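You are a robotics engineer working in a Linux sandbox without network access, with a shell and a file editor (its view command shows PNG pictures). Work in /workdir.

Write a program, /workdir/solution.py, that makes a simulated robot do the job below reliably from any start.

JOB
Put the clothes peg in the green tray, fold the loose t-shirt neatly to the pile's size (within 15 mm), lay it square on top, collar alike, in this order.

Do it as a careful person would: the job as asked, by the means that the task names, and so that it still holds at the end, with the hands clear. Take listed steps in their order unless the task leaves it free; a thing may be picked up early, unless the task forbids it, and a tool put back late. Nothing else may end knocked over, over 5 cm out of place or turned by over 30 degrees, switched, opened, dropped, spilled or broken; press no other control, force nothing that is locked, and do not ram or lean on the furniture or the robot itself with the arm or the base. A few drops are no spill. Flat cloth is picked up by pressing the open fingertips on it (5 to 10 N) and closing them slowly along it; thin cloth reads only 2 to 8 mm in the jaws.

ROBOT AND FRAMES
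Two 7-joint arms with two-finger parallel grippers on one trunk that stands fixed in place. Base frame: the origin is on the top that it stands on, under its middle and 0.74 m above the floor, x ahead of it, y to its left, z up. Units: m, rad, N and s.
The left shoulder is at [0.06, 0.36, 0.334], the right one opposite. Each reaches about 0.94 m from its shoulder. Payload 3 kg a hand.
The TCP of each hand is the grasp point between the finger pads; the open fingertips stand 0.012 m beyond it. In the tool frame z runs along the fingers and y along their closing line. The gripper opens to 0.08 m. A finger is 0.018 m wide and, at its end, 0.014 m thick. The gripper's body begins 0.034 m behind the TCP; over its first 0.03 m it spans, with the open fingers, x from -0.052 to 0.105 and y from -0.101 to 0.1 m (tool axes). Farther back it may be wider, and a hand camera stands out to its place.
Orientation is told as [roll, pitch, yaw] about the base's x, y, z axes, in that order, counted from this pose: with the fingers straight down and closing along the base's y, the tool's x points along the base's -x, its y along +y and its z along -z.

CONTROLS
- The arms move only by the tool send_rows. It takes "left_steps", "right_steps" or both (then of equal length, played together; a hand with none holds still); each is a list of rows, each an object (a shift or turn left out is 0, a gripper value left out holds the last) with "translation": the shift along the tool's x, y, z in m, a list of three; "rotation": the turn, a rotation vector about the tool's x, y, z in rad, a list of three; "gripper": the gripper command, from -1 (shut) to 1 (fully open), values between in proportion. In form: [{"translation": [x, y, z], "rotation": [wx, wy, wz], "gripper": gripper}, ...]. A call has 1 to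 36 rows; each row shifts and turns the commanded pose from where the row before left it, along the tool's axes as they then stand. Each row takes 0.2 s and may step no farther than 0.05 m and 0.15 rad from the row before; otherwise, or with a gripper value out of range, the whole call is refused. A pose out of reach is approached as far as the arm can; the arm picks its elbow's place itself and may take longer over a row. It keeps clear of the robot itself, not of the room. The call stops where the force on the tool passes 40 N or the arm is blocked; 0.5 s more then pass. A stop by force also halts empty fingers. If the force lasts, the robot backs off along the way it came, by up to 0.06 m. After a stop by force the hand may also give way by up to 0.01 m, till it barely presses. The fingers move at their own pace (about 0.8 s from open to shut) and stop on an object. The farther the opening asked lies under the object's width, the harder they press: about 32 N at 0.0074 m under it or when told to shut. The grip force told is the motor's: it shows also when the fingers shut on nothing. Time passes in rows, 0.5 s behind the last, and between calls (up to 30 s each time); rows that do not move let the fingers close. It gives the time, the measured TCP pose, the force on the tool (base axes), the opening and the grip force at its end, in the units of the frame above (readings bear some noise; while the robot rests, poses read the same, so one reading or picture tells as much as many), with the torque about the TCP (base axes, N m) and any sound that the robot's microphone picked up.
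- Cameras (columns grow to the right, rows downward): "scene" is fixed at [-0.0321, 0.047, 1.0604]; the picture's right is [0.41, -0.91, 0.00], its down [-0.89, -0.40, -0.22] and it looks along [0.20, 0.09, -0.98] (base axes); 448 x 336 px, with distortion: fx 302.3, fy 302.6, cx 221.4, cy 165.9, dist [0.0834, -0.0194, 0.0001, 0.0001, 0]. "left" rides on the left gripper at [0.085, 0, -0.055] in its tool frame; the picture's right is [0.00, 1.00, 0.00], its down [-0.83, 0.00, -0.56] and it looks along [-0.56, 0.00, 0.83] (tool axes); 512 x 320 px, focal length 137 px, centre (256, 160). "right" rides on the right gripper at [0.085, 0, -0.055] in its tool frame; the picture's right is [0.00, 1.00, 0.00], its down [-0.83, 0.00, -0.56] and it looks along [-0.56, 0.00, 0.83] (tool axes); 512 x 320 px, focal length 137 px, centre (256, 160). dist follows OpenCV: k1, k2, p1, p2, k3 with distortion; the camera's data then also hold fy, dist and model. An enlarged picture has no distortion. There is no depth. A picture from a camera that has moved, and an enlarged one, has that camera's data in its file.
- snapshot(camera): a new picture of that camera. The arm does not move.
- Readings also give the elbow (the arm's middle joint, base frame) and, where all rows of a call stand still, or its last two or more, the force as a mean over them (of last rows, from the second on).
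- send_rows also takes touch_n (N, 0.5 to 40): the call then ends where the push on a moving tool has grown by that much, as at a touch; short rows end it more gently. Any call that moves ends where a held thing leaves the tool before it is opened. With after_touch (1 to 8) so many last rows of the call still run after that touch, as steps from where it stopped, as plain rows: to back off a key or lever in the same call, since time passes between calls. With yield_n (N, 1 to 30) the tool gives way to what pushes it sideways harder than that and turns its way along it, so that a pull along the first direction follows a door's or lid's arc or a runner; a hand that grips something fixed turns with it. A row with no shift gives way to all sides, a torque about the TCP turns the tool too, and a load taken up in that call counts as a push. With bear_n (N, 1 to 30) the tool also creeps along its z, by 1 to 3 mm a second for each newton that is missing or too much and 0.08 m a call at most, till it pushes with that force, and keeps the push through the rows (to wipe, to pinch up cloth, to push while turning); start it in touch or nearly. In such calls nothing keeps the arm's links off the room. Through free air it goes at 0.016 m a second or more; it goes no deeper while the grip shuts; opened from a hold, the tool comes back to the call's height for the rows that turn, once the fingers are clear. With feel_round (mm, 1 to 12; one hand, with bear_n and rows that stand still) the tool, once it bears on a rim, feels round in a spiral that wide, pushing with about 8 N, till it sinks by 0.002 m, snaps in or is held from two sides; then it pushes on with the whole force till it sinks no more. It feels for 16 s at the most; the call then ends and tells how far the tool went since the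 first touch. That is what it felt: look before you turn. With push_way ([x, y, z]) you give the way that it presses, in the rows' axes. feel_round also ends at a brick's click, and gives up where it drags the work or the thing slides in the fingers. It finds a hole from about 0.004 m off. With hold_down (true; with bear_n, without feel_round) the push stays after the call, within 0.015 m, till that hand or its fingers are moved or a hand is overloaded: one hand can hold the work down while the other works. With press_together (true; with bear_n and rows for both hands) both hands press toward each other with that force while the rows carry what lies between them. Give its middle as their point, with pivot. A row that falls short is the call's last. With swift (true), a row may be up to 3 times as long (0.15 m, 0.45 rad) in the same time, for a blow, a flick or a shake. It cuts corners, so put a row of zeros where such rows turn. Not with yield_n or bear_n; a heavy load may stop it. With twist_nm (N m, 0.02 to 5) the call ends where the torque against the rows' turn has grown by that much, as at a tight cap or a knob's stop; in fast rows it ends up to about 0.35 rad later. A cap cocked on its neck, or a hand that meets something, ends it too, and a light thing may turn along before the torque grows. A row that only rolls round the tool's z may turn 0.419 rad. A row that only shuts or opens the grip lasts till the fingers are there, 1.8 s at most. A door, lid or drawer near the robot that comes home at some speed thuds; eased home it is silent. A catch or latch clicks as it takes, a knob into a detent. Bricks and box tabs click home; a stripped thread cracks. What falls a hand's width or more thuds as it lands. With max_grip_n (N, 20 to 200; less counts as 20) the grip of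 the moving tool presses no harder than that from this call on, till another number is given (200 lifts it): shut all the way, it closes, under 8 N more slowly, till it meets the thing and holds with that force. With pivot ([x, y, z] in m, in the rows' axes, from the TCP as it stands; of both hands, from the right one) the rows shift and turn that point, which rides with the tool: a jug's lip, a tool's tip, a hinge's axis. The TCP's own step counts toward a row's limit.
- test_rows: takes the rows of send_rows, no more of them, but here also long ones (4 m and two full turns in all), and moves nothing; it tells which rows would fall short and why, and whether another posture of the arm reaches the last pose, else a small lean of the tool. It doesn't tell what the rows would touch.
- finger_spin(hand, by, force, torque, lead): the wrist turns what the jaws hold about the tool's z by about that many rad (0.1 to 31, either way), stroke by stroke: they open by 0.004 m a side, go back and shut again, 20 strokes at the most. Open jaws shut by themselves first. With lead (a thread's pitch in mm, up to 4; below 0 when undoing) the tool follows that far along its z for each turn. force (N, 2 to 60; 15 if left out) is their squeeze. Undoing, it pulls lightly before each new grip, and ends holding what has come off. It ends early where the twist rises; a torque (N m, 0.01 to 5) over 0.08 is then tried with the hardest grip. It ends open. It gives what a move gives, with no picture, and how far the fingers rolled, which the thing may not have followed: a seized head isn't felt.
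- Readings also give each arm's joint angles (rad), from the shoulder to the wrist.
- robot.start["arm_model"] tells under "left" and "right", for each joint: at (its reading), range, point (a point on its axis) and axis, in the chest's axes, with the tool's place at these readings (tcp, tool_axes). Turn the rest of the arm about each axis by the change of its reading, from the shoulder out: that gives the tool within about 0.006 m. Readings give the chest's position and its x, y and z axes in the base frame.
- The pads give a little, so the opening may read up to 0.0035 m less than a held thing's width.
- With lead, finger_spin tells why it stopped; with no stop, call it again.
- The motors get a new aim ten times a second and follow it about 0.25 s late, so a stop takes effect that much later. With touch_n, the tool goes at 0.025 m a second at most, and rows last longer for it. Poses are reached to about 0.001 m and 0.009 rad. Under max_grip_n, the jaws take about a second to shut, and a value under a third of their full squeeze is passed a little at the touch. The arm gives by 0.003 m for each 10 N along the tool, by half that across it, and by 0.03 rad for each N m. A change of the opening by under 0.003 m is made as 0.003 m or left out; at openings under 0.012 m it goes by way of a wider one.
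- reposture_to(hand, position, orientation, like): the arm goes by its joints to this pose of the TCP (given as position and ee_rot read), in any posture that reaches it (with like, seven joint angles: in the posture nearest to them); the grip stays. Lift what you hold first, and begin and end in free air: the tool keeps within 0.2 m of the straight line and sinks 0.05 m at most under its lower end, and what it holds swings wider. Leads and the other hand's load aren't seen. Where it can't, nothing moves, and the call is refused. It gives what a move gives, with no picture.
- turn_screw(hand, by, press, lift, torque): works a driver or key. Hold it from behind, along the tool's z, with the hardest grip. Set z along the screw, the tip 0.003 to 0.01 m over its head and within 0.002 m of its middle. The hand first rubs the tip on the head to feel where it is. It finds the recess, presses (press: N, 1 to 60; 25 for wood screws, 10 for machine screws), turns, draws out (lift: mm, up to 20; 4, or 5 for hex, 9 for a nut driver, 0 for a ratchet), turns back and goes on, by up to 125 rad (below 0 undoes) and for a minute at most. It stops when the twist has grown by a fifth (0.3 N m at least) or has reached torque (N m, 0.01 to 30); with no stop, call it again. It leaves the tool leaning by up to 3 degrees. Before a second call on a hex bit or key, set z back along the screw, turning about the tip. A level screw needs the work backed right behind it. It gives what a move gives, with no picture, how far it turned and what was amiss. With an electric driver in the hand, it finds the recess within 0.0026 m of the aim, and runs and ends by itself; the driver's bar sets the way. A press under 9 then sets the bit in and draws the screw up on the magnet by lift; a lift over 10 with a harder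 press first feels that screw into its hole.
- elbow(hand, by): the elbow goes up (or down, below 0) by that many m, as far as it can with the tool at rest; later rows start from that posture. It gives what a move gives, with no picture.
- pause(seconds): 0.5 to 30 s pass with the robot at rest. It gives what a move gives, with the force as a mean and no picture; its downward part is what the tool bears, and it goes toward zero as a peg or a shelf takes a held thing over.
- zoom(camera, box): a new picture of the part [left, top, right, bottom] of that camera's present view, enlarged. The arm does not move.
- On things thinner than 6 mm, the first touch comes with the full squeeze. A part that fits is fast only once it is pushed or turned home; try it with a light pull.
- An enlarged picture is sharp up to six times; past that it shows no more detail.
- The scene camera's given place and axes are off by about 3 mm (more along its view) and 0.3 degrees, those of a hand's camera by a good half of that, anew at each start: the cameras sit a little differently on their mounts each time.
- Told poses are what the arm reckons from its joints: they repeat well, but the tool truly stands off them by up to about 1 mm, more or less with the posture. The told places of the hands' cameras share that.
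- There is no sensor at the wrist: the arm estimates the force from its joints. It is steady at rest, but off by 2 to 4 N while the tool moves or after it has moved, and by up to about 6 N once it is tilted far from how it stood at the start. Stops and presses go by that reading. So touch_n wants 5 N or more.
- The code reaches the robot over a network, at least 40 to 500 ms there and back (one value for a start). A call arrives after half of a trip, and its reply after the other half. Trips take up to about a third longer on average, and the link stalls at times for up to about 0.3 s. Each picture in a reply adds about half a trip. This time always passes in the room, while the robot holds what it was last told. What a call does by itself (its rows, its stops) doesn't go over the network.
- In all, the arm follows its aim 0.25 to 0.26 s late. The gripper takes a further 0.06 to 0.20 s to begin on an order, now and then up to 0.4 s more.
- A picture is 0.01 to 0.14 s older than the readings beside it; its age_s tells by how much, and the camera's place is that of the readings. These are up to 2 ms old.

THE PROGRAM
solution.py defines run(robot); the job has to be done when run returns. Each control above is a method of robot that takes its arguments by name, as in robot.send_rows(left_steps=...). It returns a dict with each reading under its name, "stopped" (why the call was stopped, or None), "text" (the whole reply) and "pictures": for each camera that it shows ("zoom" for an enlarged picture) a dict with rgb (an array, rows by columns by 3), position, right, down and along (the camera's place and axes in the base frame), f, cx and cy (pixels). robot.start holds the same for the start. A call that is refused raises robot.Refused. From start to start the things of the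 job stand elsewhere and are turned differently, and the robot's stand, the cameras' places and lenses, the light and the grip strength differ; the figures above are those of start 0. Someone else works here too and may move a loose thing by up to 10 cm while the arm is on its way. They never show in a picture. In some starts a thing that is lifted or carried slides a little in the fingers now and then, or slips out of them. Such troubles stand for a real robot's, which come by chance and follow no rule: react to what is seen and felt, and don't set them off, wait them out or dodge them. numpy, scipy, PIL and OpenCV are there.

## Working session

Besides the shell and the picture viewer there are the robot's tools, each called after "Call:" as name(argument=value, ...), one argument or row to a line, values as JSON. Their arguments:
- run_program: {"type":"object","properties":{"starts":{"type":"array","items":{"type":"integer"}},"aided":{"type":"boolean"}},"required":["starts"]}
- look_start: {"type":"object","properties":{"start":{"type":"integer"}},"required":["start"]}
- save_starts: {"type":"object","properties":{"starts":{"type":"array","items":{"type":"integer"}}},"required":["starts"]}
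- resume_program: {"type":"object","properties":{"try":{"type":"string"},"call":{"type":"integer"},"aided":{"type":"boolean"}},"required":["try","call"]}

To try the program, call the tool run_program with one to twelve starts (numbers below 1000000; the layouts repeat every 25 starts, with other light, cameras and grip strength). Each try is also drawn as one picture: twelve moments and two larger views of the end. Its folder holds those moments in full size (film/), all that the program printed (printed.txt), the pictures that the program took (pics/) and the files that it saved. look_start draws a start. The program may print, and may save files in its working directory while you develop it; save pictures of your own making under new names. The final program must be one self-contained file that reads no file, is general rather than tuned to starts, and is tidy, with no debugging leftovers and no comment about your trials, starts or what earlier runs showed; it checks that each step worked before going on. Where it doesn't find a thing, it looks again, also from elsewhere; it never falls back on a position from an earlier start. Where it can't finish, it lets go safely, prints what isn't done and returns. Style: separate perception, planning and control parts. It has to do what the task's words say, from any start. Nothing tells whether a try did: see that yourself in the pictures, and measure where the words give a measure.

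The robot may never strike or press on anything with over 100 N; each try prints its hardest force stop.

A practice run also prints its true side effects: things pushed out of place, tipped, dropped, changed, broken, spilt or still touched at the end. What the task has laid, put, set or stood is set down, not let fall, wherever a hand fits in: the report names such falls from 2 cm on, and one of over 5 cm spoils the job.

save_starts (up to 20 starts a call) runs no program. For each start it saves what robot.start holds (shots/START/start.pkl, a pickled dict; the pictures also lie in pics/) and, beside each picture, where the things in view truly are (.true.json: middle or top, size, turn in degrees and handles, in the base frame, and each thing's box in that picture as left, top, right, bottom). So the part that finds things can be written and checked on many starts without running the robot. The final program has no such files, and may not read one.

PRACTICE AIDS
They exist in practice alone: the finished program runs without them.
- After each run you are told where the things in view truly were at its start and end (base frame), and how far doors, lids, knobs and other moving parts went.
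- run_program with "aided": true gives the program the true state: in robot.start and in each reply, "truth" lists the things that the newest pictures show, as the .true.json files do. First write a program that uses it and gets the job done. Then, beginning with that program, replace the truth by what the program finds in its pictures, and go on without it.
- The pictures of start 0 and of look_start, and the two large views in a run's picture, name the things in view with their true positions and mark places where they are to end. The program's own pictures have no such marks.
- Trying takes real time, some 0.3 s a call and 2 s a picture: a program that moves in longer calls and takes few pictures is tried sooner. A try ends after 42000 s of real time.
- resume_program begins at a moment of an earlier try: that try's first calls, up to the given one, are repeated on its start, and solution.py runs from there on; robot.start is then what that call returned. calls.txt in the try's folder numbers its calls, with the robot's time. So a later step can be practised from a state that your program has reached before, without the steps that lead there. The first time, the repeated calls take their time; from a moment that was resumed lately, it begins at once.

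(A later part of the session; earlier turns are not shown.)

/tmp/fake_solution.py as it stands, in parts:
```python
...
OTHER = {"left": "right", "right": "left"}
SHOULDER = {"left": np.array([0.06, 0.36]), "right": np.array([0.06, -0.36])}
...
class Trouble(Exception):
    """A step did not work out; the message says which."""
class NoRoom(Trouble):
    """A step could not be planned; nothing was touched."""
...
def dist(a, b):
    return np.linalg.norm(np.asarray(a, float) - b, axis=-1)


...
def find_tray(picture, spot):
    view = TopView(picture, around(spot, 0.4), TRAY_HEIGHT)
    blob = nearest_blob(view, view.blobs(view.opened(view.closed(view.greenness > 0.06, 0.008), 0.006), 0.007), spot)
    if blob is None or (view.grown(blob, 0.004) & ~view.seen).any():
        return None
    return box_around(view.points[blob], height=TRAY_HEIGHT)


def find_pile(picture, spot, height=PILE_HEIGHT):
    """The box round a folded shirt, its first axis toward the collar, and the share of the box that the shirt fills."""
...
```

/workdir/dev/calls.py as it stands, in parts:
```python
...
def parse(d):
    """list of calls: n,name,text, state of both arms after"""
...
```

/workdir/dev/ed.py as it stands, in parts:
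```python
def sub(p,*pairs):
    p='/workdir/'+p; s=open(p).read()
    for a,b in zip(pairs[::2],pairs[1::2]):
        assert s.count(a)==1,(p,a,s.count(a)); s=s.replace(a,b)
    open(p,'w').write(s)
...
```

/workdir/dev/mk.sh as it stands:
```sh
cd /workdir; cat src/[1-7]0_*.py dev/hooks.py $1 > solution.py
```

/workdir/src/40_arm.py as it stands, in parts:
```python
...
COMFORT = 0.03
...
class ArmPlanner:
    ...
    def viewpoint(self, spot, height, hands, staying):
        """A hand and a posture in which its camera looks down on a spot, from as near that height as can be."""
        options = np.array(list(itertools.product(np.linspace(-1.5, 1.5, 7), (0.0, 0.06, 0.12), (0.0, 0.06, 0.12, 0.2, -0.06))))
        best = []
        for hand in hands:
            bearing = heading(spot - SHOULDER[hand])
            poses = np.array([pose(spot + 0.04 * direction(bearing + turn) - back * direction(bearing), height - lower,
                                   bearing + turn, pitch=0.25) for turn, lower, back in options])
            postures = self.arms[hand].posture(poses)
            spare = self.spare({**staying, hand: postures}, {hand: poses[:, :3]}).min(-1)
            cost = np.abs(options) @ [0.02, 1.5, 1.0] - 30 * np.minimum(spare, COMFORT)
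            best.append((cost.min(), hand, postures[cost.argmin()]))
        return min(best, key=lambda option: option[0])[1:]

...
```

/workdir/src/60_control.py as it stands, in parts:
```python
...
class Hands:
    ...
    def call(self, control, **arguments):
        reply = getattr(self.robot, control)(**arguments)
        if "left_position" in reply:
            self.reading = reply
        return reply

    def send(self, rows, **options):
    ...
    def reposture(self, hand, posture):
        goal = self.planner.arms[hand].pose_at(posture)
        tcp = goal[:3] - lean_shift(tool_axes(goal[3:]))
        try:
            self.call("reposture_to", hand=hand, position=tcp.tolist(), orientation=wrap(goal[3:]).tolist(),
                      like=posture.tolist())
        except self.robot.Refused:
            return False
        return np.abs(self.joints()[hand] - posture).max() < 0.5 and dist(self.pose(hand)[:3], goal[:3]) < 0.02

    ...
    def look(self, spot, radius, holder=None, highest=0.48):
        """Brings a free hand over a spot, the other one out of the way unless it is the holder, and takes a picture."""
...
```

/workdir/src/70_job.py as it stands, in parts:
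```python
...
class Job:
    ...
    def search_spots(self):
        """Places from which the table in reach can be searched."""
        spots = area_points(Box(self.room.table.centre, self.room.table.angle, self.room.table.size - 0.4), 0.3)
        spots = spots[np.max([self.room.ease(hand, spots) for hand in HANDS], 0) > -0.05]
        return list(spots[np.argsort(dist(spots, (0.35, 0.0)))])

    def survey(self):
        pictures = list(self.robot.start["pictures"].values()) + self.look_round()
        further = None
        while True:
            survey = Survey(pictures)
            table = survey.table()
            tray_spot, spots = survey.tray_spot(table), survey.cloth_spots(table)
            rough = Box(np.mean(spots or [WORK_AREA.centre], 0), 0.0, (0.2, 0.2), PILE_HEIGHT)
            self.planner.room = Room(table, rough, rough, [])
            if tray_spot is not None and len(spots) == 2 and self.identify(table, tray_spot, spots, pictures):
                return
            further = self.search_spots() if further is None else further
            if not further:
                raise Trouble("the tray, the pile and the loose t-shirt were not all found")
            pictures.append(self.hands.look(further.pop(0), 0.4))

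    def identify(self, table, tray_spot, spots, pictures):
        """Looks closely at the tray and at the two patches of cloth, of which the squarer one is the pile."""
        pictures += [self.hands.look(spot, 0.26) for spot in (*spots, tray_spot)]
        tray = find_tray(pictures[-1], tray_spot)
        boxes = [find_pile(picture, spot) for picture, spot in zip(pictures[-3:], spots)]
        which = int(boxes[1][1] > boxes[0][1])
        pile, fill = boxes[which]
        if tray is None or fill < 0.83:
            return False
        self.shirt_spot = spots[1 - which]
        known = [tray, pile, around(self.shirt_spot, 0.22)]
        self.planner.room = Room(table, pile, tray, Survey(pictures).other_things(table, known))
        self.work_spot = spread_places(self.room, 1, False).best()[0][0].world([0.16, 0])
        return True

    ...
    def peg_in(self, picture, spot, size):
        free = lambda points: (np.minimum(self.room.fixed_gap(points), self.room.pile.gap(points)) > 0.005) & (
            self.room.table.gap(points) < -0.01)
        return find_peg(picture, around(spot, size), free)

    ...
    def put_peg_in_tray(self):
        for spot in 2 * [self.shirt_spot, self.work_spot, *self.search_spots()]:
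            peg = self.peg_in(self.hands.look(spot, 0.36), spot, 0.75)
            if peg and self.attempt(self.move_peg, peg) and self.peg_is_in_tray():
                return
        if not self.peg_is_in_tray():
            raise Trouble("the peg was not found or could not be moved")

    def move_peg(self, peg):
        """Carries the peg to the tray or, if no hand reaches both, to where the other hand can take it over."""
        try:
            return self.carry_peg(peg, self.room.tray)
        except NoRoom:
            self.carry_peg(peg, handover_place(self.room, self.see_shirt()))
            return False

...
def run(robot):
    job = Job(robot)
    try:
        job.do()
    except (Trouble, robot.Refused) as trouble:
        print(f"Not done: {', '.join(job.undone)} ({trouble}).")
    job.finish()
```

```bash
cd /workdir; cat src/30_cloth.py; sed -n 588,628p src/50_plan.py; cat dev/all.sh dev/dg.sh
```

```text
# ================================================================ perception: the loose shirt

BODY_WIDTH, SHIRT_LENGTH, UNFURLED_AREA, LARGEST_FOLD = 0.318, 0.43, 0.087, (0.231, 0.189)
Corner = collections.namedtuple("Corner", "point inward angle")


def hidden_by(box, view, picture, z):
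    """The part of a top view at height z that a box covers in the picture."""
    eye = np.asarray(picture["position"])
    corners = np.vstack([eye[:2] + (box.corners() - eye[:2]) * (eye[2] - z) / (eye[2] - h) for h in (0, box.height)])
    cells = (view.area.local(corners) + view.area.size / 2) / view.step
    mask = np.zeros(view.seen.shape, "u1")
    return cv2.fillConvexPoly(mask, cv2.convexHull(cells[:, ::-1].round().astype("i4")), 1) > 0


def find_cloth(picture, spot, room, z=0.004):
    """The largest patch of cloth on the table that is not the pile, or None."""
    view = TopView(picture, around(spot, 0.96), z)
    hidden = view.grown(hidden_by(room.pile, view, picture, z) | hidden_by(room.tray, view, picture, z), 0.008)
    plain = (view.warmth > CLOTH_WARMTH) & ~hidden & (room.table.gap(view.points) < 0.012)
    blobs = view.blobs(view.opened(view.closed(plain, 0.004), 0.003), 0.004)
    return Cloth(view, blobs[0], plain) if blobs else None


class Cloth:
    """The outline of a patch of cloth, running anticlockwise, and what can be told from it."""

    def __init__(self, view, mask, plain):
        self.area, self.step = view.area, view.step
        self.outline = ndimage.gaussian_filter1d(view.outline(mask), 1.0, axis=0, mode="wrap")
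        self.centre, self.size = view.points[mask].mean(0), mask.sum() * view.step ** 2
        if (left_of(self.outline - self.centre) * np.roll(self.outline - self.centre, -1, 0)).sum() < 0:
            self.outline = self.outline[::-1]
        self.whole = not (view.grown(mask, 0.006) & ~view.seen).any()
        self.shows_print = (view.opened(mask & ~plain, 0.004).sum() * view.step ** 2) > 3e-4
        self.depths = (ndimage.distance_transform_edt(mask) - ndimage.distance_transform_edt(~mask)).astype("f4") * view.step

    def depth(self, points):
        """How far points lie inside the outline; below 0 outside."""
        cells = (self.area.local(points) + self.area.size / 2) / self.step
        return ndimage.map_coordinates(self.depths, cells.reshape(-1, 2).T, order=1, mode="nearest").reshape(cells.shape[:-1])

    def farthest(self, way):
        return self.outline[np.argmax(self.outline @ way)]

    def corners(self, widest=2.45):
        span = round(0.03 / self.step)
        before, after = (np.roll(self.outline, shift, 0) - self.outline for shift in (span, -span))
        angles = (heading(before) - heading(after)) % (2 * math.pi)
        sharpest = (angles == ndimage.minimum_filter1d(angles, span + 1, mode="wrap")) & (angles < widest)
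        return [Corner(self.outline[i], direction(heading(after[i]) + angles[i] / 2), angles[i]) for i in np.flatnonzero(sharpest)]

    def hem(self):
        """The two corners between which a straight edge of the body's width runs, with square sides; or None."""
        found = []
        for a, b in itertools.permutations([corner.point for corner in self.corners()], 2):
            side = np.linspace(0.02, 0.17, 10)[:, None] * unit(left_of(b - a))
            misfit = np.abs(self.depth(np.vstack([np.linspace(a, b, 20), a + side, b + side]))).mean()
            if 0.8 < dist(a, b) / BODY_WIDTH < 1.1 and misfit < 0.014 and self.size > UNFURLED_AREA:
                found.append((misfit, a, b))
        return min(found, key=lambda option: option[0])[1:] if found else None


class Shape:
    """An outline measured along an axis that runs from the hem toward the collar; across is to its left."""

    def __init__(self, outline, origin, angle):
        self.outline, self.frame = outline, Box(origin, angle, (0, 0))
        self.along, self.across = self.frame.local(outline).T

    def at(self, along, across):
        return self.frame.world([along, across])

    def edge(self, side, low, high):
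        """Where one long edge lies across the axis, at even steps between two places along it."""
        near = np.abs(self.along - np.linspace(low, high, 9)[:, None]) < 0.004
        return side * np.where(near, side * self.across, 0).max(1)

    def middle(self, low, high):
        return (self.edge(1, low, high) + self.edge(-1, low, high)) / 2

    def width(self, low, high):
        return self.edge(1, low, high) - self.edge(-1, low, high)

    def end(self, side, low, high):
        """Where one end lies along the axis, at even steps between two places across it."""
        near = np.abs(self.across - np.linspace(low, high, 9)[:, None]) < 0.004
        return side * np.where(near, side * self.along, -1).max(1)

    def neck(self, side=1):
        """The middle between the two tips of the collar at one end, along and across."""
        tips = [np.argmax(np.where(np.abs(self.across - 0.055 * sign) < 0.04,
                                   side * self.along + 0.2 * sign * self.across, -1)) for sign in (1, -1)]
        return self.along[tips].mean(), self.across[tips].mean()

    def centred(self, low, high):
        """The same cloth, measured along the middle between its long edges and from its near end on."""
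        slope, offset = np.polyfit(np.linspace(low, high, 9), self.middle(low, high), 1)
        turned = Shape(self.outline, self.at(0, offset), self.frame.angle + math.atan(slope))
        return Shape(self.outline, turned.at(np.median(turned.end(-1, -0.07, 0.07)), 0), turned.frame.angle)


def spread_shape(cloth, hem):
    shape = Shape(cloth.outline, (hem[0] + hem[1]) / 2, heading(hem[1] - hem[0]) + math.pi / 2).centred(0.03, 0.21)
    along, across = shape.neck()
    return Shape(cloth.outline, shape.frame.centre, shape.frame.angle + np.clip(across / max(along, 0.2), -0.05, 0.05))


def lies_flat(shape, tolerance):
    """Whether the body shows its full width and length, straight, with the shoulders out."""
    length, off_middle = shape.neck()
    sides = [np.abs(side * shape.edge(side, 0.03, 0.2) - BODY_WIDTH / 2).mean() for side in (1, -1)]
    shoulders = [side * shape.edge(side, 0.27, 0.34).mean() for side in (1, -1)]
    return (abs(length - SHIRT_LENGTH) < 0.6 * tolerance and abs(off_middle) < tolerance and max(sides) < tolerance
            and min(shoulders) > BODY_WIDTH / 2 - tolerance and shape.width(0.03, 0.2).mean() > BODY_WIDTH - 0.8 * tolerance)


def strip_fault(strip, width):
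    """By how much (m) a shirt with its sides folded in misses the width, straight edges or a collar in the middle."""
    length, off_middle = strip.neck()
    upper = strip.width(0.22, length - 0.05)
    return max(np.ptp(strip.across) - width, width - 0.008 - upper.mean(), width - np.ptp(strip.across),
               0.8 * abs(off_middle), 0.5 * abs(length - SHIRT_LENGTH))


def package_fault(package, length, width):
    """By how much (m) a folded shirt misses the size, a square fold or a collar in the middle."""
    return max(abs(np.ptp(package.across) - width - 0.002), 0.7 * abs(package.along.max() - length),
               0.7 * np.ptp(package.end(-1, -0.07, 0.07)), 0.7 * abs(package.neck()[1]))


def stack_fault(picture, pile):
    """By how much (m) the shirt on the pile stands out over its edges or has its print off the middle."""
    view = TopView(picture, around(pile.centre, 0.5, pile.angle), pile.height + 0.014)
    plain = view.warmth > CLOTH_WARMTH
    blob = nearest_blob(view, view.blobs(view.opened(plain, 0.003), 0.01), pile.centre)
    prints = [] if blob is None else view.blobs(view.opened(blob & ~plain, 0.008), 0.0015)
    if not prints:
        return 1.0
    over = (np.abs(view.local[blob]) - pile.size / 2).max()
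    misfit = np.abs(np.ptp(view.local[blob], axis=0) - pile.size).max()
    return max(over, misfit, 0.7 * abs(view.local[prints[0]][:, 1].mean()))


def fresh_corners(cloth, tried):
    """The corners, first those that are sharp and far from some points."""
    return sorted(cloth.corners(2.7), key=lambda corner: 0.02 * corner.angle - dist(tried, corner.point).min())


def corners_near(cloth, points):
    """The corners that lie close to some points, or None."""
    found = [min((corner.point for corner in cloth.corners(2.7)), key=functools.partial(dist, point)) for point in points]
    return found if dist(found, points).max() < 0.05 else None


def outer_corners(cloth, shape):
    """The corners of a laid-out shirt that stand farthest out toward its sleeves."""
    return [max(cloth.corners(2.7), key=lambda corner: shape.frame.local(corner.point) @ [0.45, side]) for side in (1, -1)]


def tail_corner(cloth, drawn):
    """The last tip of cloth that has been drawn out in a direction."""
    tip = cloth.farthest(-drawn)
    corners = [corner for corner in cloth.corners(2.3) if (corner.point - tip) @ drawn < 0.025]
    return min(corners, key=lambda corner: corner.angle * 0.02 + corner.point @ drawn, default=Corner(tip, drawn, math.pi))


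def sleeve_tips(cloth, held):
    """For a shirt that was laid down by two points across its body: the deepest corner and the held one far from it."""
    corners = cloth.corners(2.7)
    down = unit(left_of(held[1] - held[0]))
    down = down * np.sign((cloth.centre - held[0]) @ down)
    anchor = max(held, key=lambda point: dist(point, cloth.farthest(down)))
    way = down + 0.8 * unit(sum(held) - 2 * anchor)
    near = min(corners, key=lambda corner: dist(corner.point, anchor) + 0.01 * corner.angle)
    deep = [corner for corner in corners if (corner.point - anchor) @ down > 0.12] or corners
    return near, max(deep, key=lambda corner: corner.point @ way - 0.02 * corner.angle)

    def next_stroke(self):
        """Where the next stroke takes the pile, the hand's route and the idle arm's posture."""
        pile, start = self.room.pile, self.place(self.room.pile)
        first_costs = self.stroke_costs(start)
        self.room.pile = Box(pile.centre, pile.angle, pile.size)
        try:
            for _ in range(300):
                stops = self.way(first_costs)
                end = self.places[stops[0]]
                hard = [leg for leg in zip(stops, stops[1:]) if not any(self.moves_in_reach(*self.places[list(leg)]))]
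                if hard:
                    self.costs[tuple(zip(*hard))] = np.inf
                    continue
                with contextlib.suppress(NoRoom):
                    return moved(pile, end[:2], end[2]), *self.planner.choose(self.moves_in_reach(start, end), most=4)[1:]
                first_costs[stops[0]] = np.inf
        finally:
            self.room.pile = pile
        raise NoRoom("there is no way for the pile")


class Dragging(Sliding):
    """Strokes with the open fingertips on top of the bare pile. They creep on it, so they go farther than it does."""

    NEAREST = 0.2

    def possible(self, start, ends):
        return (dist(ends[..., :2], start[:2]) < 0.2) & (np.abs(ends[..., 2] - start[2]) < 0.8)

    def risk(self, start, ends):
        return 0.5 * (ends[..., 2] - start[2]) ** 2

    def hand_poses(self, start, ends):
        centres, angles = arc_places(start, ends, 4)
        shift = centres[..., -1:, :] - start[:2]
        touch = centres + np.linspace(-0.1, 0.02, 4)[:, None] * shift + np.linspace(0, 0.003, 4)[:, None] * unit(shift)
        return poses_of(touch, PILE_HEIGHT + 0.008, 1.3 * (angles - angles.mean(-1, keepdims=True)))

    def moves(self, start, end):
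        path = self.hand_poses(start, end)
cd /workdir/dev; cat ../src/[1-7]0_*.py hooks.py > /tmp/fake_solution.py; export OMP_NUM_THREADS=1 OPENBLAS_NUM_THREADS=1
for n in ${L:-0 1 2 3 4 5 6 7 8 9 10 11 12 13 14 15 16 17 18 19 20 21 23 24}; do echo $n; done | xargs -P2 -I{} sh -c "timeout ${T:-90} python fake.py {} $1 2>&1 | tr '\n' ' ' | cut -c1-230; echo"
# dg.sh RUN : one-line digest per start
for d in /workdir/runs/$1_start*; do echo -n "${d##*start}: "; grep '> hang\|> spread_by\|> lay_by\|> fold_and\|_fault\|\] !\|take_off\|GAVE\|END\|Error\|STOPPED\|flat? True\|< return' $d/log.txt | sed 's/^\[[0-9]* \([0-9]*m\)\] /\1 /; s/^[0-9]*m > hang.*/h/; s/^[0-9]*m > spread.*/s/; s/^[0-9]*m > lay_by.*/l/; s/ > fold_and.*/ ROUND/; s/ flat? True.*/ FLAT/; s/^[0-9]*m < strip_fault 0.0/st/; s/^[0-9]*m < package_fault 0.0/pk/; s/< stack_fault /SF/; s/^[0-9]*m ! /!/; s/STOPPED.*hand): the/STOP/; s/; the comm.*//; s/(the read.*//; s/force on the tool passed its limit//; s/fold_and_stack the//; s/^[0-9]*m < return_pile/ret/' | cut -c1-44 | tr '\n' ',' ; echo; done
```

```bash
cd /workdir/dev; cp -r ../src ../old/src_063; cat > /tmp/e.py <<'EOF'
from ed import *
sub('src/40_arm.py',"""            cost = np.abs(options) @ [0.02, 1.5, 1.0] - 30 * np.minimum(spare, COMFORT)
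""","""            intrusion = np.maximum(0.27 - dist(poses[:, :2], SHOULDER[OTHER[hand]]), 0)
            cost = np.abs(options) @ [0.02, 1.5, 1.0] - 30 * np.minimum(spare, COMFORT) + 4 * intrusion
""")
sub('src/60_control.py',"""        reply = getattr(self.robot, control)(**arguments)
""","""        try:
            reply = getattr(self.robot, control)(**arguments)
        except self.robot.Refused as refusal:
            raise NoRoom(f"the robot refused {control}") from refusal
""","""        except self.robot.Refused:
            return False
""","""        except NoRoom:
            return False
""")
sub('src/70_job.py',"""        return list(spots[np.argsort(dist(spots, (0.35, 0.0)))])
""","""        return list(spots[np.argsort(dist(spots, (0.35, 0.0)))])

    def views(self, spots, radius):
        \"\"\"Goes to one spot after another and gives each that a hand can get over with its picture.\"\"\"
        for spot in spots:
            with contextlib.suppress(NoRoom):
                yield spot, self.hands.look(spot, radius)
""","""            further = self.search_spots() if further is None else further
            if not further:
                raise Trouble("the tray, the pile and the loose t-shirt were not all found")
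            pictures.append(self.hands.look(further.pop(0), 0.4))
""","""            further = further or self.views(self.search_spots(), 0.4)
            _, picture = next(further, (None, None))
            if picture is None:
                raise Trouble("the tray, the pile and the loose t-shirt were not all found")
            pictures.append(picture)
""","""        pictures += [self.hands.look(spot, 0.26) for spot in (*spots, tray_spot)]
        tray = find_tray(pictures[-1], tray_spot)
        boxes = [find_pile(picture, spot) for picture, spot in zip(pictures[-3:], spots)]
""","""        close = [picture for _, picture in self.views((*spots, tray_spot), 0.26)]
        pictures += close
        if len(close) < 3:
            return False
        tray = find_tray(close[2], tray_spot)
        boxes = [find_pile(picture, spot) for picture, spot in zip(close, spots)]
""","""        for spot in 2 * [self.shirt_spot, self.work_spot, *self.search_spots()]:
            peg = self.peg_in(self.hands.look(spot, 0.36), spot, 0.75)
""","""        for spot, picture in self.views(2 * [self.shirt_spot, self.work_spot, *self.search_spots()], 0.36):
            peg = self.peg_in(picture, spot, 0.75)
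""","""    except (Trouble, robot.Refused) as trouble:""","""    except Trouble as trouble:""")
EOF
python /tmp/e.py 2>&1 || (cp /tmp/e.py ./_e.py && python _e.py && rm _e.py); L="0 4 17 22" T=250 sh all.sh; ls ../shots | tr '\n' ' '
```

```text
Traceback (most recent call last):
  File "/tmp/e.py", line 1, in <module>
    from ed import *
ModuleNotFoundError: No module named 'ed'
4 calls 243 cpu 50 pile off 0.013 1 tray 0.013 shirt [ 0.003 -0.001] [0.235 0.184] peg True 

0 calls 241 cpu 116 pile off 0.016 3 tray 0.019 shirt [0.004 0.   ] [0.236 0.184] peg True 

17 calls 264 cpu 104 pile off 0.016 3 tray 0.069 shirt [0.003 0.   ] [0.235 0.184] peg True 

22 calls 241 cpu 50 pile off 0.007 3 tray 0.043 shirt [0.002 0.   ] [0.236 0.185] peg True 

0 1 10 11 12 13 14 15 16 17 18 19 2 20 21 22 23 24 3 4 5 6 7 8 9 
```

```bash
cd /workdir/dev; grep -n "tray" fake.py | cut -c1-220; grep -n "tray\|Tray" /tmp/fake*17*/log.txt 2>/dev/null | head
```

```text
21:        s.tray=Box(TR['tray']['centre'][:2],math.radians(TR['tray']['yaw']),(0.13,0.10),0.028); s.sign=Box(TR['sign'],a,(0.21,0.117),0.134)
38:        if s.held[hs[0]]=='peg': s.peg=Box(t0[-1,:2],s.tray.angle,PEG_SIZE,0.014)
62:                if 'bear_n' in k and p[2]<0.03: s.tray.centre=s.tray.centre+(p-p0)[:2]; s.peg.centre=s.peg.centre+(p-p0)[:2]
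65:                s.near=min(s.near,s.pile.gap(cut(s.tray.corners()[[0,1,2,3,0]],[9]*4)).min())
90:        prism(s.tray.corners(),0.02,0.028,(50,110,60)); 
105:b=box_around(r.W,r.pile.angle); print(start,'calls',STATE['n'],'cpu %.0f'%time.process_time(),'pile off %.3f'%dist(r.pile.centre,r.home),round(math.degrees(wrap(r.pile.angle-math.radians(TR['pile']['yaw']+90)))),'tra
```

```bash
cd /workdir; sed -i 's/^CAP=125/CAP=145/' dev/hooks.py; sh dev/mk.sh; python -c "import ast;ast.parse(open('solution.py').read())"
```

```text
(no output)
```

Call:
run_program(
  starts=[301,302,305,307,309,310,311,317,318,322,323,324],
  aided=true,
)

```text
start 301: the program ran to its end; ended at 654 s after 293 calls; force stops 0; side effects: none; picture: runs/064_start301/film.png
truly, at the start (base frame, m): clothes peg middle [0.279, 0.037, 0.007], turned 170.0 degrees; green tray top [0.538, -0.342, 0.004], turned 49.0 degrees; orange t-shirt middle [0.323, -0.285, 0.022], its own corners (two of the hem, then the upper outer ends) [[0.347, -0.335, 0.003], [0.318, -0.281, 0.002], [0.385, -0.252, 0.001], [0.208, -0.329, 0.002]], the middle of its top edge [0.288, -0.239, 0.002], 22% lying open; folded orange t-shirt middle [0.447, -0.589, 0.031], turned -27.0 degrees; folded orange t-shirt middle [0.457, -0.58, 0.01], turned -30.0 degrees; green tray middle [0.538, -0.342, 0.014], turned -41.0 degrees
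truly, at the end (base frame, m): clothes peg middle [0.544, -0.344, 0.011], turned 137.0 degrees; green tray top [0.544, -0.346, 0.004], turned 47.0 degrees; orange t-shirt middle [0.437, -0.604, 0.054], its own corners (two of the hem, then the upper outer ends) [[0.469, -0.538, 0.059], [0.5, -0.543, 0.056], [0.446, -0.575, 0.049], [0.373, -0.557, 0.053]], the middle of its top edge [0.478, -0.496, 0.043], 29% lying open; folded orange t-shirt middle [0.446, -0.591, 0.031], turned -19.0 degrees; folded orange t-shirt middle [0.455, -0.59, 0.01], turned -23.0 degrees; green tray middle [0.544, -0.346, 0.014], turned -43.0 degrees

start 302: the program ran to its end; ended at 1255 s after 612 calls; force stops 0; side effects: none; picture: runs/064_start302/film.png
truly, at the start (base frame, m): clothes peg middle [0.127, 0.128, 0.007], turned 110.0 degrees; green tray top [0.515, 0.532, 0.004], turned 102.0 degrees; orange t-shirt middle [0.304, 0.225, 0.022], its own corners (two of the hem, then the upper outer ends) [[0.357, 0.241, 0.003], [0.3, 0.219, 0.002], [0.28, 0.29, 0.001], [0.333, 0.105, 0.001]], the middle of its top edge [0.254, 0.196, 0.002], 22% lying open; green tray middle [0.515, 0.532, 0.014], turned 12.0 degrees; price sign middle [0.362, 0.727, 0.067], turned 45.0 degrees; folded orange t-shirt middle [0.592, 0.246, 0.031], turned 46.0 degrees; folded orange t-shirt middle [0.589, 0.258, 0.01], turned 44.0 degrees
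truly, at the end (base frame, m): clothes peg middle [0.515, 0.532, 0.011], turned -166.0 degrees; green tray top [0.515, 0.532, 0.004], turned 102.0 degrees; orange t-shirt middle [0.581, 0.248, 0.054], its own corners (two of the hem, then the upper outer ends) [[0.498, 0.287, 0.057], [0.547, 0.33, 0.055], [0.581, 0.283, 0.047], [0.547, 0.187, 0.051]], the middle of its top edge [0.489, 0.32, 0.043], 28% lying open

start 305: the program ran to its end; ended at 511 s after 276 calls; force stops 0; side effects: none; picture: runs/064_start305/film.png
truly, at the start (base frame, m): clothes peg middle [0.226, -0.018, 0.007], turned -17.0 degrees; green tray top [0.161, 0.589, 0.004], turned -179.0 degrees; orange t-shirt middle [0.403, 0.226, 0.022], its own corners (two of the hem, then the upper outer ends) [[0.438, 0.27, 0.003], [0.402, 0.219, 0.002], [0.346, 0.267, 0.001], [0.494, 0.143, 0.002]], the middle of its top edge [0.378, 0.174, 0.002], 22% lying open; folded orange t-shirt middle [0.473, 0.506, 0.031], turned 91.0 degrees; folded orange t-shirt middle [0.462, 0.514, 0.01], turned 88.0 degrees; green tray middle [0.161, 0.589, 0.014], turned 91.0 degrees
truly, at the end (base frame, m): clothes peg middle [0.156, 0.584, 0.011], turned 83.0 degrees; green tray top [0.162, 0.59, 0.004], turned -179.0 degrees; orange t-shirt middle [0.462, 0.505, 0.053], its own corners (two of the hem, then the upper outer ends) [[0.392, 0.471, 0.046], [0.397, 0.538, 0.049], [0.439, 0.548, 0.051], [0.447, 0.413, 0.06]], the middle of its top edge [0.341, 0.521, 0.043], 30% lying open; folded orange t-shirt middle [0.45, 0.507, 0.031], turned 91.0 degrees

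start 307: the program ran to its end; ended at 609 s after 289 calls; force stops 0; side effects: none; picture: runs/064_start307/film.png
truly, at the start (base frame, m): clothes peg middle [0.126, 0.016, 0.007], turned 80.0 degrees; green tray top [0.338, 0.506, 0.004], turned 132.0 degrees; orange t-shirt middle [0.339, 0.224, 0.022], its own corners (two of the hem, then the upper outer ends) [[0.395, 0.221, 0.003], [0.333, 0.221, 0.002], [0.34, 0.294, 0.001], [0.323, 0.102, 0.002]], the middle of its top edge [0.282, 0.215, 0.002], 22% lying open; green tray middle [0.338, 0.506, 0.014], turned 42.0 degrees; price sign middle [0.362, 0.727, 0.067], turned 45.0 degrees; folded orange t-shirt middle [0.67, 0.357, 0.031], turned 39.0 degrees; folded orange t-shirt middle [0.674, 0.374, 0.01], turned 37.0 degrees
truly, at the end (base frame, m): clothes peg middle [0.341, 0.509, 0.011], turned -116.0 degrees; green tray top [0.338, 0.507, 0.004], turned 132.0 degrees; orange t-shirt middle [0.671, 0.348, 0.054], its own corners (two of the hem, then the upper outer ends) [[0.6, 0.39, 0.059], [0.644, 0.439, 0.051], [0.704, 0.417, 0.05], [0.612, 0.279, 0.048]], the middle of its top edge [0.585, 0.425, 0.043], 29% lying open; folded orange t-shirt middle [0.659, 0.357, 0.031], turned 42.0 degrees; folded orange t-shirt middle [0.66, 0.368, 0.01], turned 40.0 degrees

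start 309: the program ran to its end; ended at 1147 s after 469 calls; force stops 1, the hardest at 40 N; side effects: none; picture: runs/064_start309/film.png
truly, at the start (base frame, m): clothes peg middle [0.12, -0.003, 0.007], turned -87.0 degrees; green tray top [0.407, 0.563, 0.004], turned 157.0 degrees; orange t-shirt middle [0.361, 0.198, 0.022], its own corners (two of the hem, then the upper outer ends) [[0.414, 0.215, 0.003], [0.356, 0.192, 0.002], [0.335, 0.263, 0.001], [0.391, 0.078, 0.001]], the middle of its top edge [0.311, 0.168, 0.002], 22% lying open; green tray middle [0.407, 0.563, 0.014], turned 67.0 degrees; price sign middle [0.362, 0.727, 0.067], turned 45.0 degrees; folded orange t-shirt middle [0.6, 0.351, 0.031], turned 57.0 degrees; folded orange t-shirt middle [0.59, 0.36, 0.01], turned 54.0 degrees
truly, at the end (base frame, m): clothes peg middle [0.405, 0.566, 0.011], turned -95.0 degrees; green tray top [0.407, 0.562, 0.004], turned 157.0 degrees; orange t-shirt middle [0.606, 0.34, 0.055], its own corners (two of the hem, then the upper outer ends) [[0.53, 0.364, 0.056], [0.571, 0.411, 0.05], [0.633, 0.415, 0.052], [0.556, 0.28, 0.052]], the middle of its top edge [0.501, 0.406, 0.043], 28% lying open; folded orange t-shirt middle [0.599, 0.342, 0.031], turned 58.0 degrees; folded orange t-shirt middle [0.589, 0.349, 0.01], turned 55.0 degrees

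start 310: the program ran to its end; ended at 548 s after 279 calls; force stops 0; side effects: none; picture: runs/064_start310/film.png
truly, at the start (base frame, m): clothes peg middle [0.134, 0.109, 0.007], turned -106.0 degrees; green tray top [0.366, 0.447, 0.004], turned 153.0 degrees; orange t-shirt middle [0.401, 0.164, 0.022], its own corners (two of the hem, then the upper outer ends) [[0.454, 0.179, 0.003], [0.396, 0.159, 0.002], [0.378, 0.23, 0.001], [0.426, 0.043, 0.002]], the middle of its top edge [0.35, 0.136, 0.002], 22% lying open; green tray middle [0.366, 0.447, 0.014], turned 63.0 degrees; price sign middle [0.362, 0.727, 0.067], turned 45.0 degrees; folded orange t-shirt middle [0.655, 0.346, 0.031], turned 35.0 degrees; folded orange t-shirt middle [0.659, 0.362, 0.01], turned 32.0 degrees
truly, at the end (base frame, m): clothes peg middle [0.368, 0.448, 0.011], turned 62.0 degrees; green tray top [0.366, 0.447, 0.004], turned 153.0 degrees; orange t-shirt middle [0.662, 0.347, 0.054], its own corners (two of the hem, then the upper outer ends) [[0.587, 0.384, 0.051], [0.642, 0.43, 0.051], [0.725, 0.401, 0.058], [0.621, 0.344, 0.059]], the middle of its top edge [0.592, 0.441, 0.043], 29% lying open; folded orange t-shirt middle [0.651, 0.349, 0.031], turned 38.0 degrees; folded orange t-shirt middle [0.655, 0.362, 0.01], turned 35.0 degrees

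start 311: the program ran to its end; ended at 548 s after 274 calls; force stops 1, the hardest at 40 N; side effects: none; picture: runs/064_start311/film.png
truly, at the start (base frame, m): clothes peg middle [0.094, -0.028, 0.007], turned -164.0 degrees; green tray top [0.405, 0.494, 0.004], turned 115.0 degrees; orange t-shirt middle [0.356, 0.217, 0.022], its own corners (two of the hem, then the upper outer ends) [[0.411, 0.22, 0.003], [0.35, 0.213, 0.002], [0.348, 0.286, 0.001], [0.355, 0.094, 0.002]], the middle of its top edge [0.3, 0.201, 0.002], 22% lying open; green tray middle [0.405, 0.494, 0.014], turned 25.0 degrees; folded orange t-shirt middle [0.581, 0.274, 0.031], turned 41.0 degrees; price sign middle [0.362, 0.727, 0.067], turned 45.0 degrees; folded orange t-shirt middle [0.583, 0.289, 0.01], turned 39.0 degrees
truly, at the end (base frame, m): clothes peg middle [0.395, 0.489, 0.011], turned 25.0 degrees; green tray top [0.406, 0.494, 0.004], turned 115.0 degrees; orange t-shirt middle [0.578, 0.26, 0.054], its own corners (two of the hem, then the upper outer ends) [[0.504, 0.308, 0.055], [0.597, 0.37, 0.064], [0.666, 0.328, 0.054], [0.55, 0.209, 0.05]], the middle of its top edge [0.498, 0.349, 0.048], 29% lying open; folded orange t-shirt middle [0.575, 0.27, 0.031], turned 37.0 degrees

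start 317: the program ran to its end; ended at 1082 s after 509 calls; force stops 0; side effects: none; picture: runs/064_start317/film.png
truly, at the start (base frame, m): clothes peg middle [0.107, -0.031, 0.007], turned 49.0 degrees; green tray top [0.36, 0.513, 0.004], turned 131.0 degrees; orange t-shirt middle [0.3, 0.244, 0.022], its own corners (two of the hem, then the upper outer ends) [[0.353, 0.228, 0.003], [0.293, 0.242, 0.002], [0.316, 0.312, 0.001], [0.256, 0.128, 0.002]], the middle of its top edge [0.242, 0.248, 0.002], 22% lying open; green tray middle [0.36, 0.513, 0.014], turned 41.0 degrees; folded orange t-shirt middle [0.582, 0.318, 0.031], turned 58.0 degrees; folded orange t-shirt middle [0.572, 0.327, 0.01], turned 55.0 degrees; price sign middle [0.362, 0.727, 0.067], turned 45.0 degrees
truly, at the end (base frame, m): clothes peg middle [0.355, 0.513, 0.011], turned -136.0 degrees; green tray top [0.359, 0.515, 0.004], turned 130.0 degrees; orange t-shirt middle [0.575, 0.324, 0.054], its own corners (two of the hem, then the upper outer ends) [[0.529, 0.344, 0.056], [0.544, 0.385, 0.052], [0.576, 0.369, 0.057], [0.496, 0.269, 0.052]], the middle of its top edge [0.466, 0.386, 0.039], 31% lying open; folded orange t-shirt middle [0.568, 0.328, 0.031], turned 62.0 degrees; folded orange t-shirt middle [0.553, 0.332, 0.01], turned 59.0 degrees

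start 318: the program ran to its end; ended at 1274 s after 621 calls; force stops 0; side effects: none; picture: runs/064_start318/film.png
truly, at the start (base frame, m): clothes peg middle [0.108, 0.188, 0.007], turned -19.0 degrees; green tray top [0.438, 0.564, 0.004], turned 117.0 degrees; orange t-shirt middle [0.375, 0.156, 0.022], its own corners (two of the hem, then the upper outer ends) [[0.427, 0.176, 0.003], [0.371, 0.15, 0.002], [0.347, 0.22, 0.001], [0.411, 0.038, 0.002]], the middle of its top edge [0.327, 0.124, 0.002], 21% lying open; green tray middle [0.438, 0.564, 0.014], turned 27.0 degrees; folded orange t-shirt middle [0.594, 0.336, 0.031], turned 25.0 degrees; price sign middle [0.362, 0.727, 0.067], turned 45.0 degrees; folded orange t-shirt middle [0.595, 0.346, 0.01], turned 22.0 degrees
truly, at the end (base frame, m): clothes peg middle [0.436, 0.568, 0.011], turned -1.0 degrees; green tray top [0.438, 0.564, 0.004], turned 117.0 degrees; orange t-shirt middle [0.592, 0.342, 0.054], its own corners (two of the hem, then the upper outer ends) [[0.55, 0.388, 0.051], [0.599, 0.408, 0.053], [0.655, 0.401, 0.055], [0.483, 0.329, 0.035]], the middle of its top edge [0.538, 0.462, 0.037], 31% lying open; folded orange t-shirt middle [0.588, 0.351, 0.031], turned 25.0 degrees; folded orange t-shirt middle [0.584, 0.356, 0.01], turned 22.0 degrees

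start 322: the program ran to its end; ended at 1599 s after 742 calls; force stops 0; side effects: stall pile was pushed out of place; stall tee is still touched; picture: runs/064_start322/film.png
truly, at the start (base frame, m): clothes peg middle [0.13, 0.09, 0.007], turned 160.0 degrees; green tray top [0.398, 0.443, 0.004], turned 119.0 degrees; orange t-shirt middle [0.367, 0.159, 0.022], its own corners (two of the hem, then the upper outer ends) [[0.417, 0.182, 0.003], [0.363, 0.154, 0.002], [0.334, 0.222, 0.001], [0.41, 0.044, 0.002]], the middle of its top edge [0.321, 0.125, 0.002], 22% lying open; green tray middle [0.398, 0.443, 0.014], turned 29.0 degrees; price sign middle [0.362, 0.727, 0.067], turned 45.0 degrees; folded orange t-shirt middle [0.659, 0.335, 0.031], turned 54.0 degrees; folded orange t-shirt middle [0.65, 0.345, 0.01], turned 51.0 degrees
truly, at the end (base frame, m): clothes peg middle [0.387, 0.437, 0.011], turned -149.0 degrees; green tray top [0.398, 0.443, 0.004], turned 119.0 degrees; orange t-shirt middle [0.436, 0.176, 0.055], its own corners (two of the hem, then the upper outer ends) [[0.415, 0.101, 0.059], [0.361, 0.141, 0.048], [0.362, 0.214, 0.053], [0.511, 0.129, 0.052]], the middle of its top edge [0.355, 0.084, 0.043], 29% lying open; folded orange t-shirt middle [0.434, 0.166, 0.031], turned 143.0 degrees; folded orange t-shirt middle [0.426, 0.159, 0.01], turned 139.0 degrees; green tray middle [0.398, 0.443, 0.014], turned 29.0 degrees; price sign middle [0.362, 0.727, 0.067], turned 45.0 degrees
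CRASH

start 323: the program ran to its end; ended at 1556 s after 621 calls; force stops 2, the hardest at 40 N; side effects: none; picture: runs/064_start323/film.png
truly, at the start (base frame, m): clothes peg middle [0.176, 0.011, 0.007], turned 108.0 degrees; green tray top [0.518, -0.311, 0.004], turned 36.0 degrees; orange t-shirt middle [0.264, -0.181, 0.022], its own corners (two of the hem, then the upper outer ends) [[0.287, -0.232, 0.003], [0.258, -0.177, 0.002], [0.326, -0.149, 0.001], [0.149, -0.225, 0.002]], the middle of its top edge [0.229, -0.135, 0.002], 22% lying open; folded orange t-shirt middle [0.318, -0.427, 0.031], turned -46.0 degrees; folded orange t-shirt middle [0.333, -0.426, 0.01], turned -49.0 degrees; green tray middle [0.518, -0.311, 0.014], turned -54.0 degrees; price sign middle [0.727, -0.22, 0.067], turned -45.0 degrees
truly, at the end (base frame, m): clothes peg middle [0.518, -0.312, 0.011], turned 127.0 degrees; green tray top [0.518, -0.311, 0.004], turned 36.0 degrees; orange t-shirt middle [0.31, -0.429, 0.055], its own corners (two of the hem, then the upper outer ends) [[0.325, -0.35, 0.055], [0.364, -0.405, 0.048], [0.335, -0.384, 0.058], [0.235, -0.379, 0.047]], the middle of its top edge [0.368, -0.318, 0.044], 30% lying open; green tray middle [0.518, -0.311, 0.014], turned -54.0 degrees

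start 324: the program ran to its end; ended at 1531 s after 706 calls; force stops 4, the hardest at 43 N; side effects: stall tee is still touched; picture: runs/064_start324/film.png
truly, at the start (base frame, m): clothes peg middle [0.206, 0.084, 0.007], turned -26.0 degrees; green tray top [0.418, -0.244, 0.004], turned 43.0 degrees; orange t-shirt middle [0.16, -0.132, 0.022], its own corners (two of the hem, then the upper outer ends) [[0.152, -0.187, 0.003], [0.157, -0.126, 0.002], [0.23, -0.139, 0.001], [0.04, -0.106, 0.002]], the middle of its top edge [0.156, -0.075, 0.002], 22% lying open; folded orange t-shirt middle [0.283, -0.438, 0.031], turned -47.0 degrees; price sign middle [0.657, -0.15, 0.067], turned -45.0 degrees; folded orange t-shirt middle [0.297, -0.439, 0.01], turned -50.0 degrees; green tray middle [0.418, -0.244, 0.014], turned -47.0 degrees
truly, at the end (base frame, m): clothes peg middle [0.585, -0.523, 0.011], turned -47.0 degrees; green tray top [0.588, -0.523, 0.004], turned 44.0 degrees; orange t-shirt middle [0.069, 0.013, 0.316], its own corners (two of the hem, then the upper outer ends) [[0.123, 0.12, 0.114], [-0.007, -0.131, 0.139], [-0.007, -0.194, 0.404], [0.163, 0.227, 0.432]], the middle of its top edge [0.045, 0.036, 0.318], 18% lying open
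CRASH
```

```bash
cd /workdir/dev; sh dg.sh 064; python sz.py 064
```

```text
301: 2m ROUND,h,h,l,l,36m FLAT,st04,pk05,55m SF0.010,ret True,ret True,59m END,
302: 1m ROUND,h,h,h,l,l,44m FLAT,st08,pk11,61m SF0.016,ret True,65m ROUND,65m > take_off_pile ,69m < take_off_pile True,h,h,h,l,l,99m FLAT,st11,pk09,109m SF0.009,ret True,ret True,112m END,
305: 2m ROUND,h,l,l,23m FLAT,st06,pk05,40m SF0.009,ret True,ret True,47m END,
307: 2m ROUND,h,h,s,l,37m FLAT,st04,pk07,52m SF0.008,ret True,ret True,58m END,
309: 2m STOP  at 40 N ,2m ROUND,h,h,s,l,l,l,47m FLAT,st13,! sides were not folded in neatly,54m ROUND,h,s,l,l,l,80m FLAT,st08,pk08,97m SF0.010,ret True,ret True,100m END,
310: 1m ROUND,h,s,l,26m FLAT,st10,pk08,45m SF0.003,ret True,ret True,51m END,
311: 2m ROUND,h,l,l,23m FLAT,st12,pk11,34m STOP  at 40 N ,41m SF0.014,ret True,ret True,49m END,
317: 2m ROUND,h,l,l,l,h,h,h,s,l,l,l,l,75m FLAT,st06,pk09,86m SF0.014,ret True,ret True,95m END,
318: !carry_peg the fingers got no hold of the pe,2m ROUND,h,l,l,l,34m FLAT,st10,pk07,52m SF0.021,ret True,55m ROUND,55m > take_off_pile ,!take_off_pile what was carried did not get ,61m > take_off_pile ,66m < take_off_pile True,h,h,s,l,90m FLAT,st03,pk05,100m SF0.015,ret True,ret True,107m END,
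322: 1m ROUND,h,h,s,l,l,44m FLAT,st08,pk39,! t-shirt was not folded across neatly,52m ROUND,h,59m STOP held thing left the tool,!hang_and_spread what was carried did not ge,h,s,l,l,80m FLAT,st00,pk07,93m SF0.016,ret True,95m ROUND,95m > take_off_pile ,99m < take_off_pile True,h,h,l,l,s,h,s,l,l,135m FLAT,st13,pk07,    if time.time()-T0>60*CAP: raise TimeoutE,TimeoutError,
323: 1m ROUND,h,l,l,l,l,42m FLAT,st05,pk09,57m SF0.016,65m STOP  at 40 N ,65m STOP  at 40 N ,ret True,67m ROUND,67m > take_off_pile ,73m < take_off_pile True,h,l,l,s,l,l,105m FLAT,st09,pk07,116m SF0.011,ret True,ret True,119m END,
324: 1m ROUND,h,s,l,l,h,!hang_and_spread there is no room for the ar,h,48m STOP held thing left the tool,!hang_and_spread what was carried did not ge,h,h,s,l,l,l,!lay_by_hem the hem did not stay where it wa,l,!lay_by_hem the hem did not stay where it wa,h,s,l,l,105m FLAT,st05,pk07,116m SF0.018,122m STOP  at 40 N ,126m STOP  at 40 N ,128m STOP  at 43 N ,129m STOP  at 40 N ,ret True,129m ROUND,129m > take_off_pile ,133m < take_off_pile True,h,h,    if time.time()-T0>60*CAP: raise TimeoutE,TimeoutError,
301 strip W 191 w 161 170 179 187 182 neck 429 -4 | pkg W 190 L 228 sq 7 neck 226 1 turn -2 fold at 184
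     301 STACK 228 201 lo -8 -7 hi -6 4 pile 226 190
302 strip W 181 w 170 169 177 177 174 neck 428 2 | pkg W 180 L 222 sq 8 neck 221 2 turn -1 fold at 165
302 strip W 178 w 172 175 175 172 169 neck 429 -5 | pkg W 183 L 229 sq 4 neck 224 -13 turn 3 fold at 176
     302 STACK 243 189 lo -3 4 hi 14 5 pile 226 189
     302 STACK 235 188 lo -6 4 hi 3 4 pile 226 189
305 strip W 183 w 177 183 180 176 167 neck 431 3 | pkg W 193 L 224 sq 6 neck 215 -5 turn 3 fold at 178
     305 STACK 234 198 lo -2 -3 hi 6 7 pile 227 187
307 strip W 185 w 172 183 182 179 175 neck 437 -3 | pkg W 187 L 222 sq 2 neck 222 -3 turn -1 fold at 186
     307 STACK 236 193 lo -7 -2 hi 1 1 pile 228 190
309 strip W 202 w 171 185 191 195 200 neck 435 -11
309 strip W 181 w 173 179 180 174 176 neck 429 6 | pkg W 183 L 236 sq 6 neck 234 -7 turn 3 fold at 172
     309 STACK 240 188 lo -5 2 hi 7 0 pile 228 191
310 strip W 181 w 178 180 177 170 169 neck 435 1 | pkg W 184 L 235 sq 7 neck 233 -12 turn 0 fold at 183
     310 STACK 230 190 lo 2 -5 hi 4 -5 pile 227 189
311 strip W 200 w 162 187 189 172 160 neck 430 0 | pkg W 198 L 227 sq 6 neck 223 -16 turn 2 fold at 170
     311 STACK 238 206 lo -2 -14 hi 8 2 pile 228 190
317 strip W 191 w 170 180 187 184 184 neck 428 7 | pkg W 199 L 245 sq 6 neck 242 8 turn 0 fold at 164
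     317 STACK 241 205 lo -4 -10 hi 9 5 pile 228 190
318 strip W 199 w 183 191 190 189 195 neck 428 6 | pkg W 198 L 234 sq 10 neck 232 -3 turn -0 fold at 177
318 strip W 191 w 171 183 186 181 180 neck 427 -4 | pkg W 191 L 237 sq 5 neck 231 -7 turn 3 fold at 170
     318 STACK 239 211 lo -2 -8 hi 9 13 pile 227 189
     318 STACK 243 205 lo -6 -11 hi 9 4 pile 227 189
322 strip W 187 w 186 183 178 176 170 neck 427 10 | pkg W 228 L 231 sq 12 neck 225 20 turn 4 fold at 155
322 strip W 187 w 176 181 184 184 180 neck 429 0 | pkg W 191 L 240 sq 4 neck 238 2 turn 1 fold at 168
322 strip W 175 w 168 174 173 168 165 neck 427 10
pkg W 185 L 227 sq 3 neck 226 -10 turn -0 fold at 172
     322 STACK 239 202 lo -5 -16 hi 8 -2 pile 226 188
323 strip W 188 w 174 181 183 181 181 neck 433 -6 | pkg W 190 L 216 sq 6 neck 214 -1 turn -2 fold at 178
323 strip W 189 w 165 178 182 177 183 neck 432 -11 | pkg W 191 L 227 sq 10 neck 226 -1 turn -1 fold at 175
     323 STACK 234 205 lo 1 -11 hi 9 6 pile 225 188
     323 STACK 238 199 lo -1 -9 hi 11 2 pile 225 188
324 strip W 191 w 164 176 176 176 187 neck 428 -5 | pkg W 190 L 232 sq 8 neck 229 10 turn -0 fold at 163
     324 STACK 238 205 lo -1 -5 hi 11 14 pile 225 186
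```

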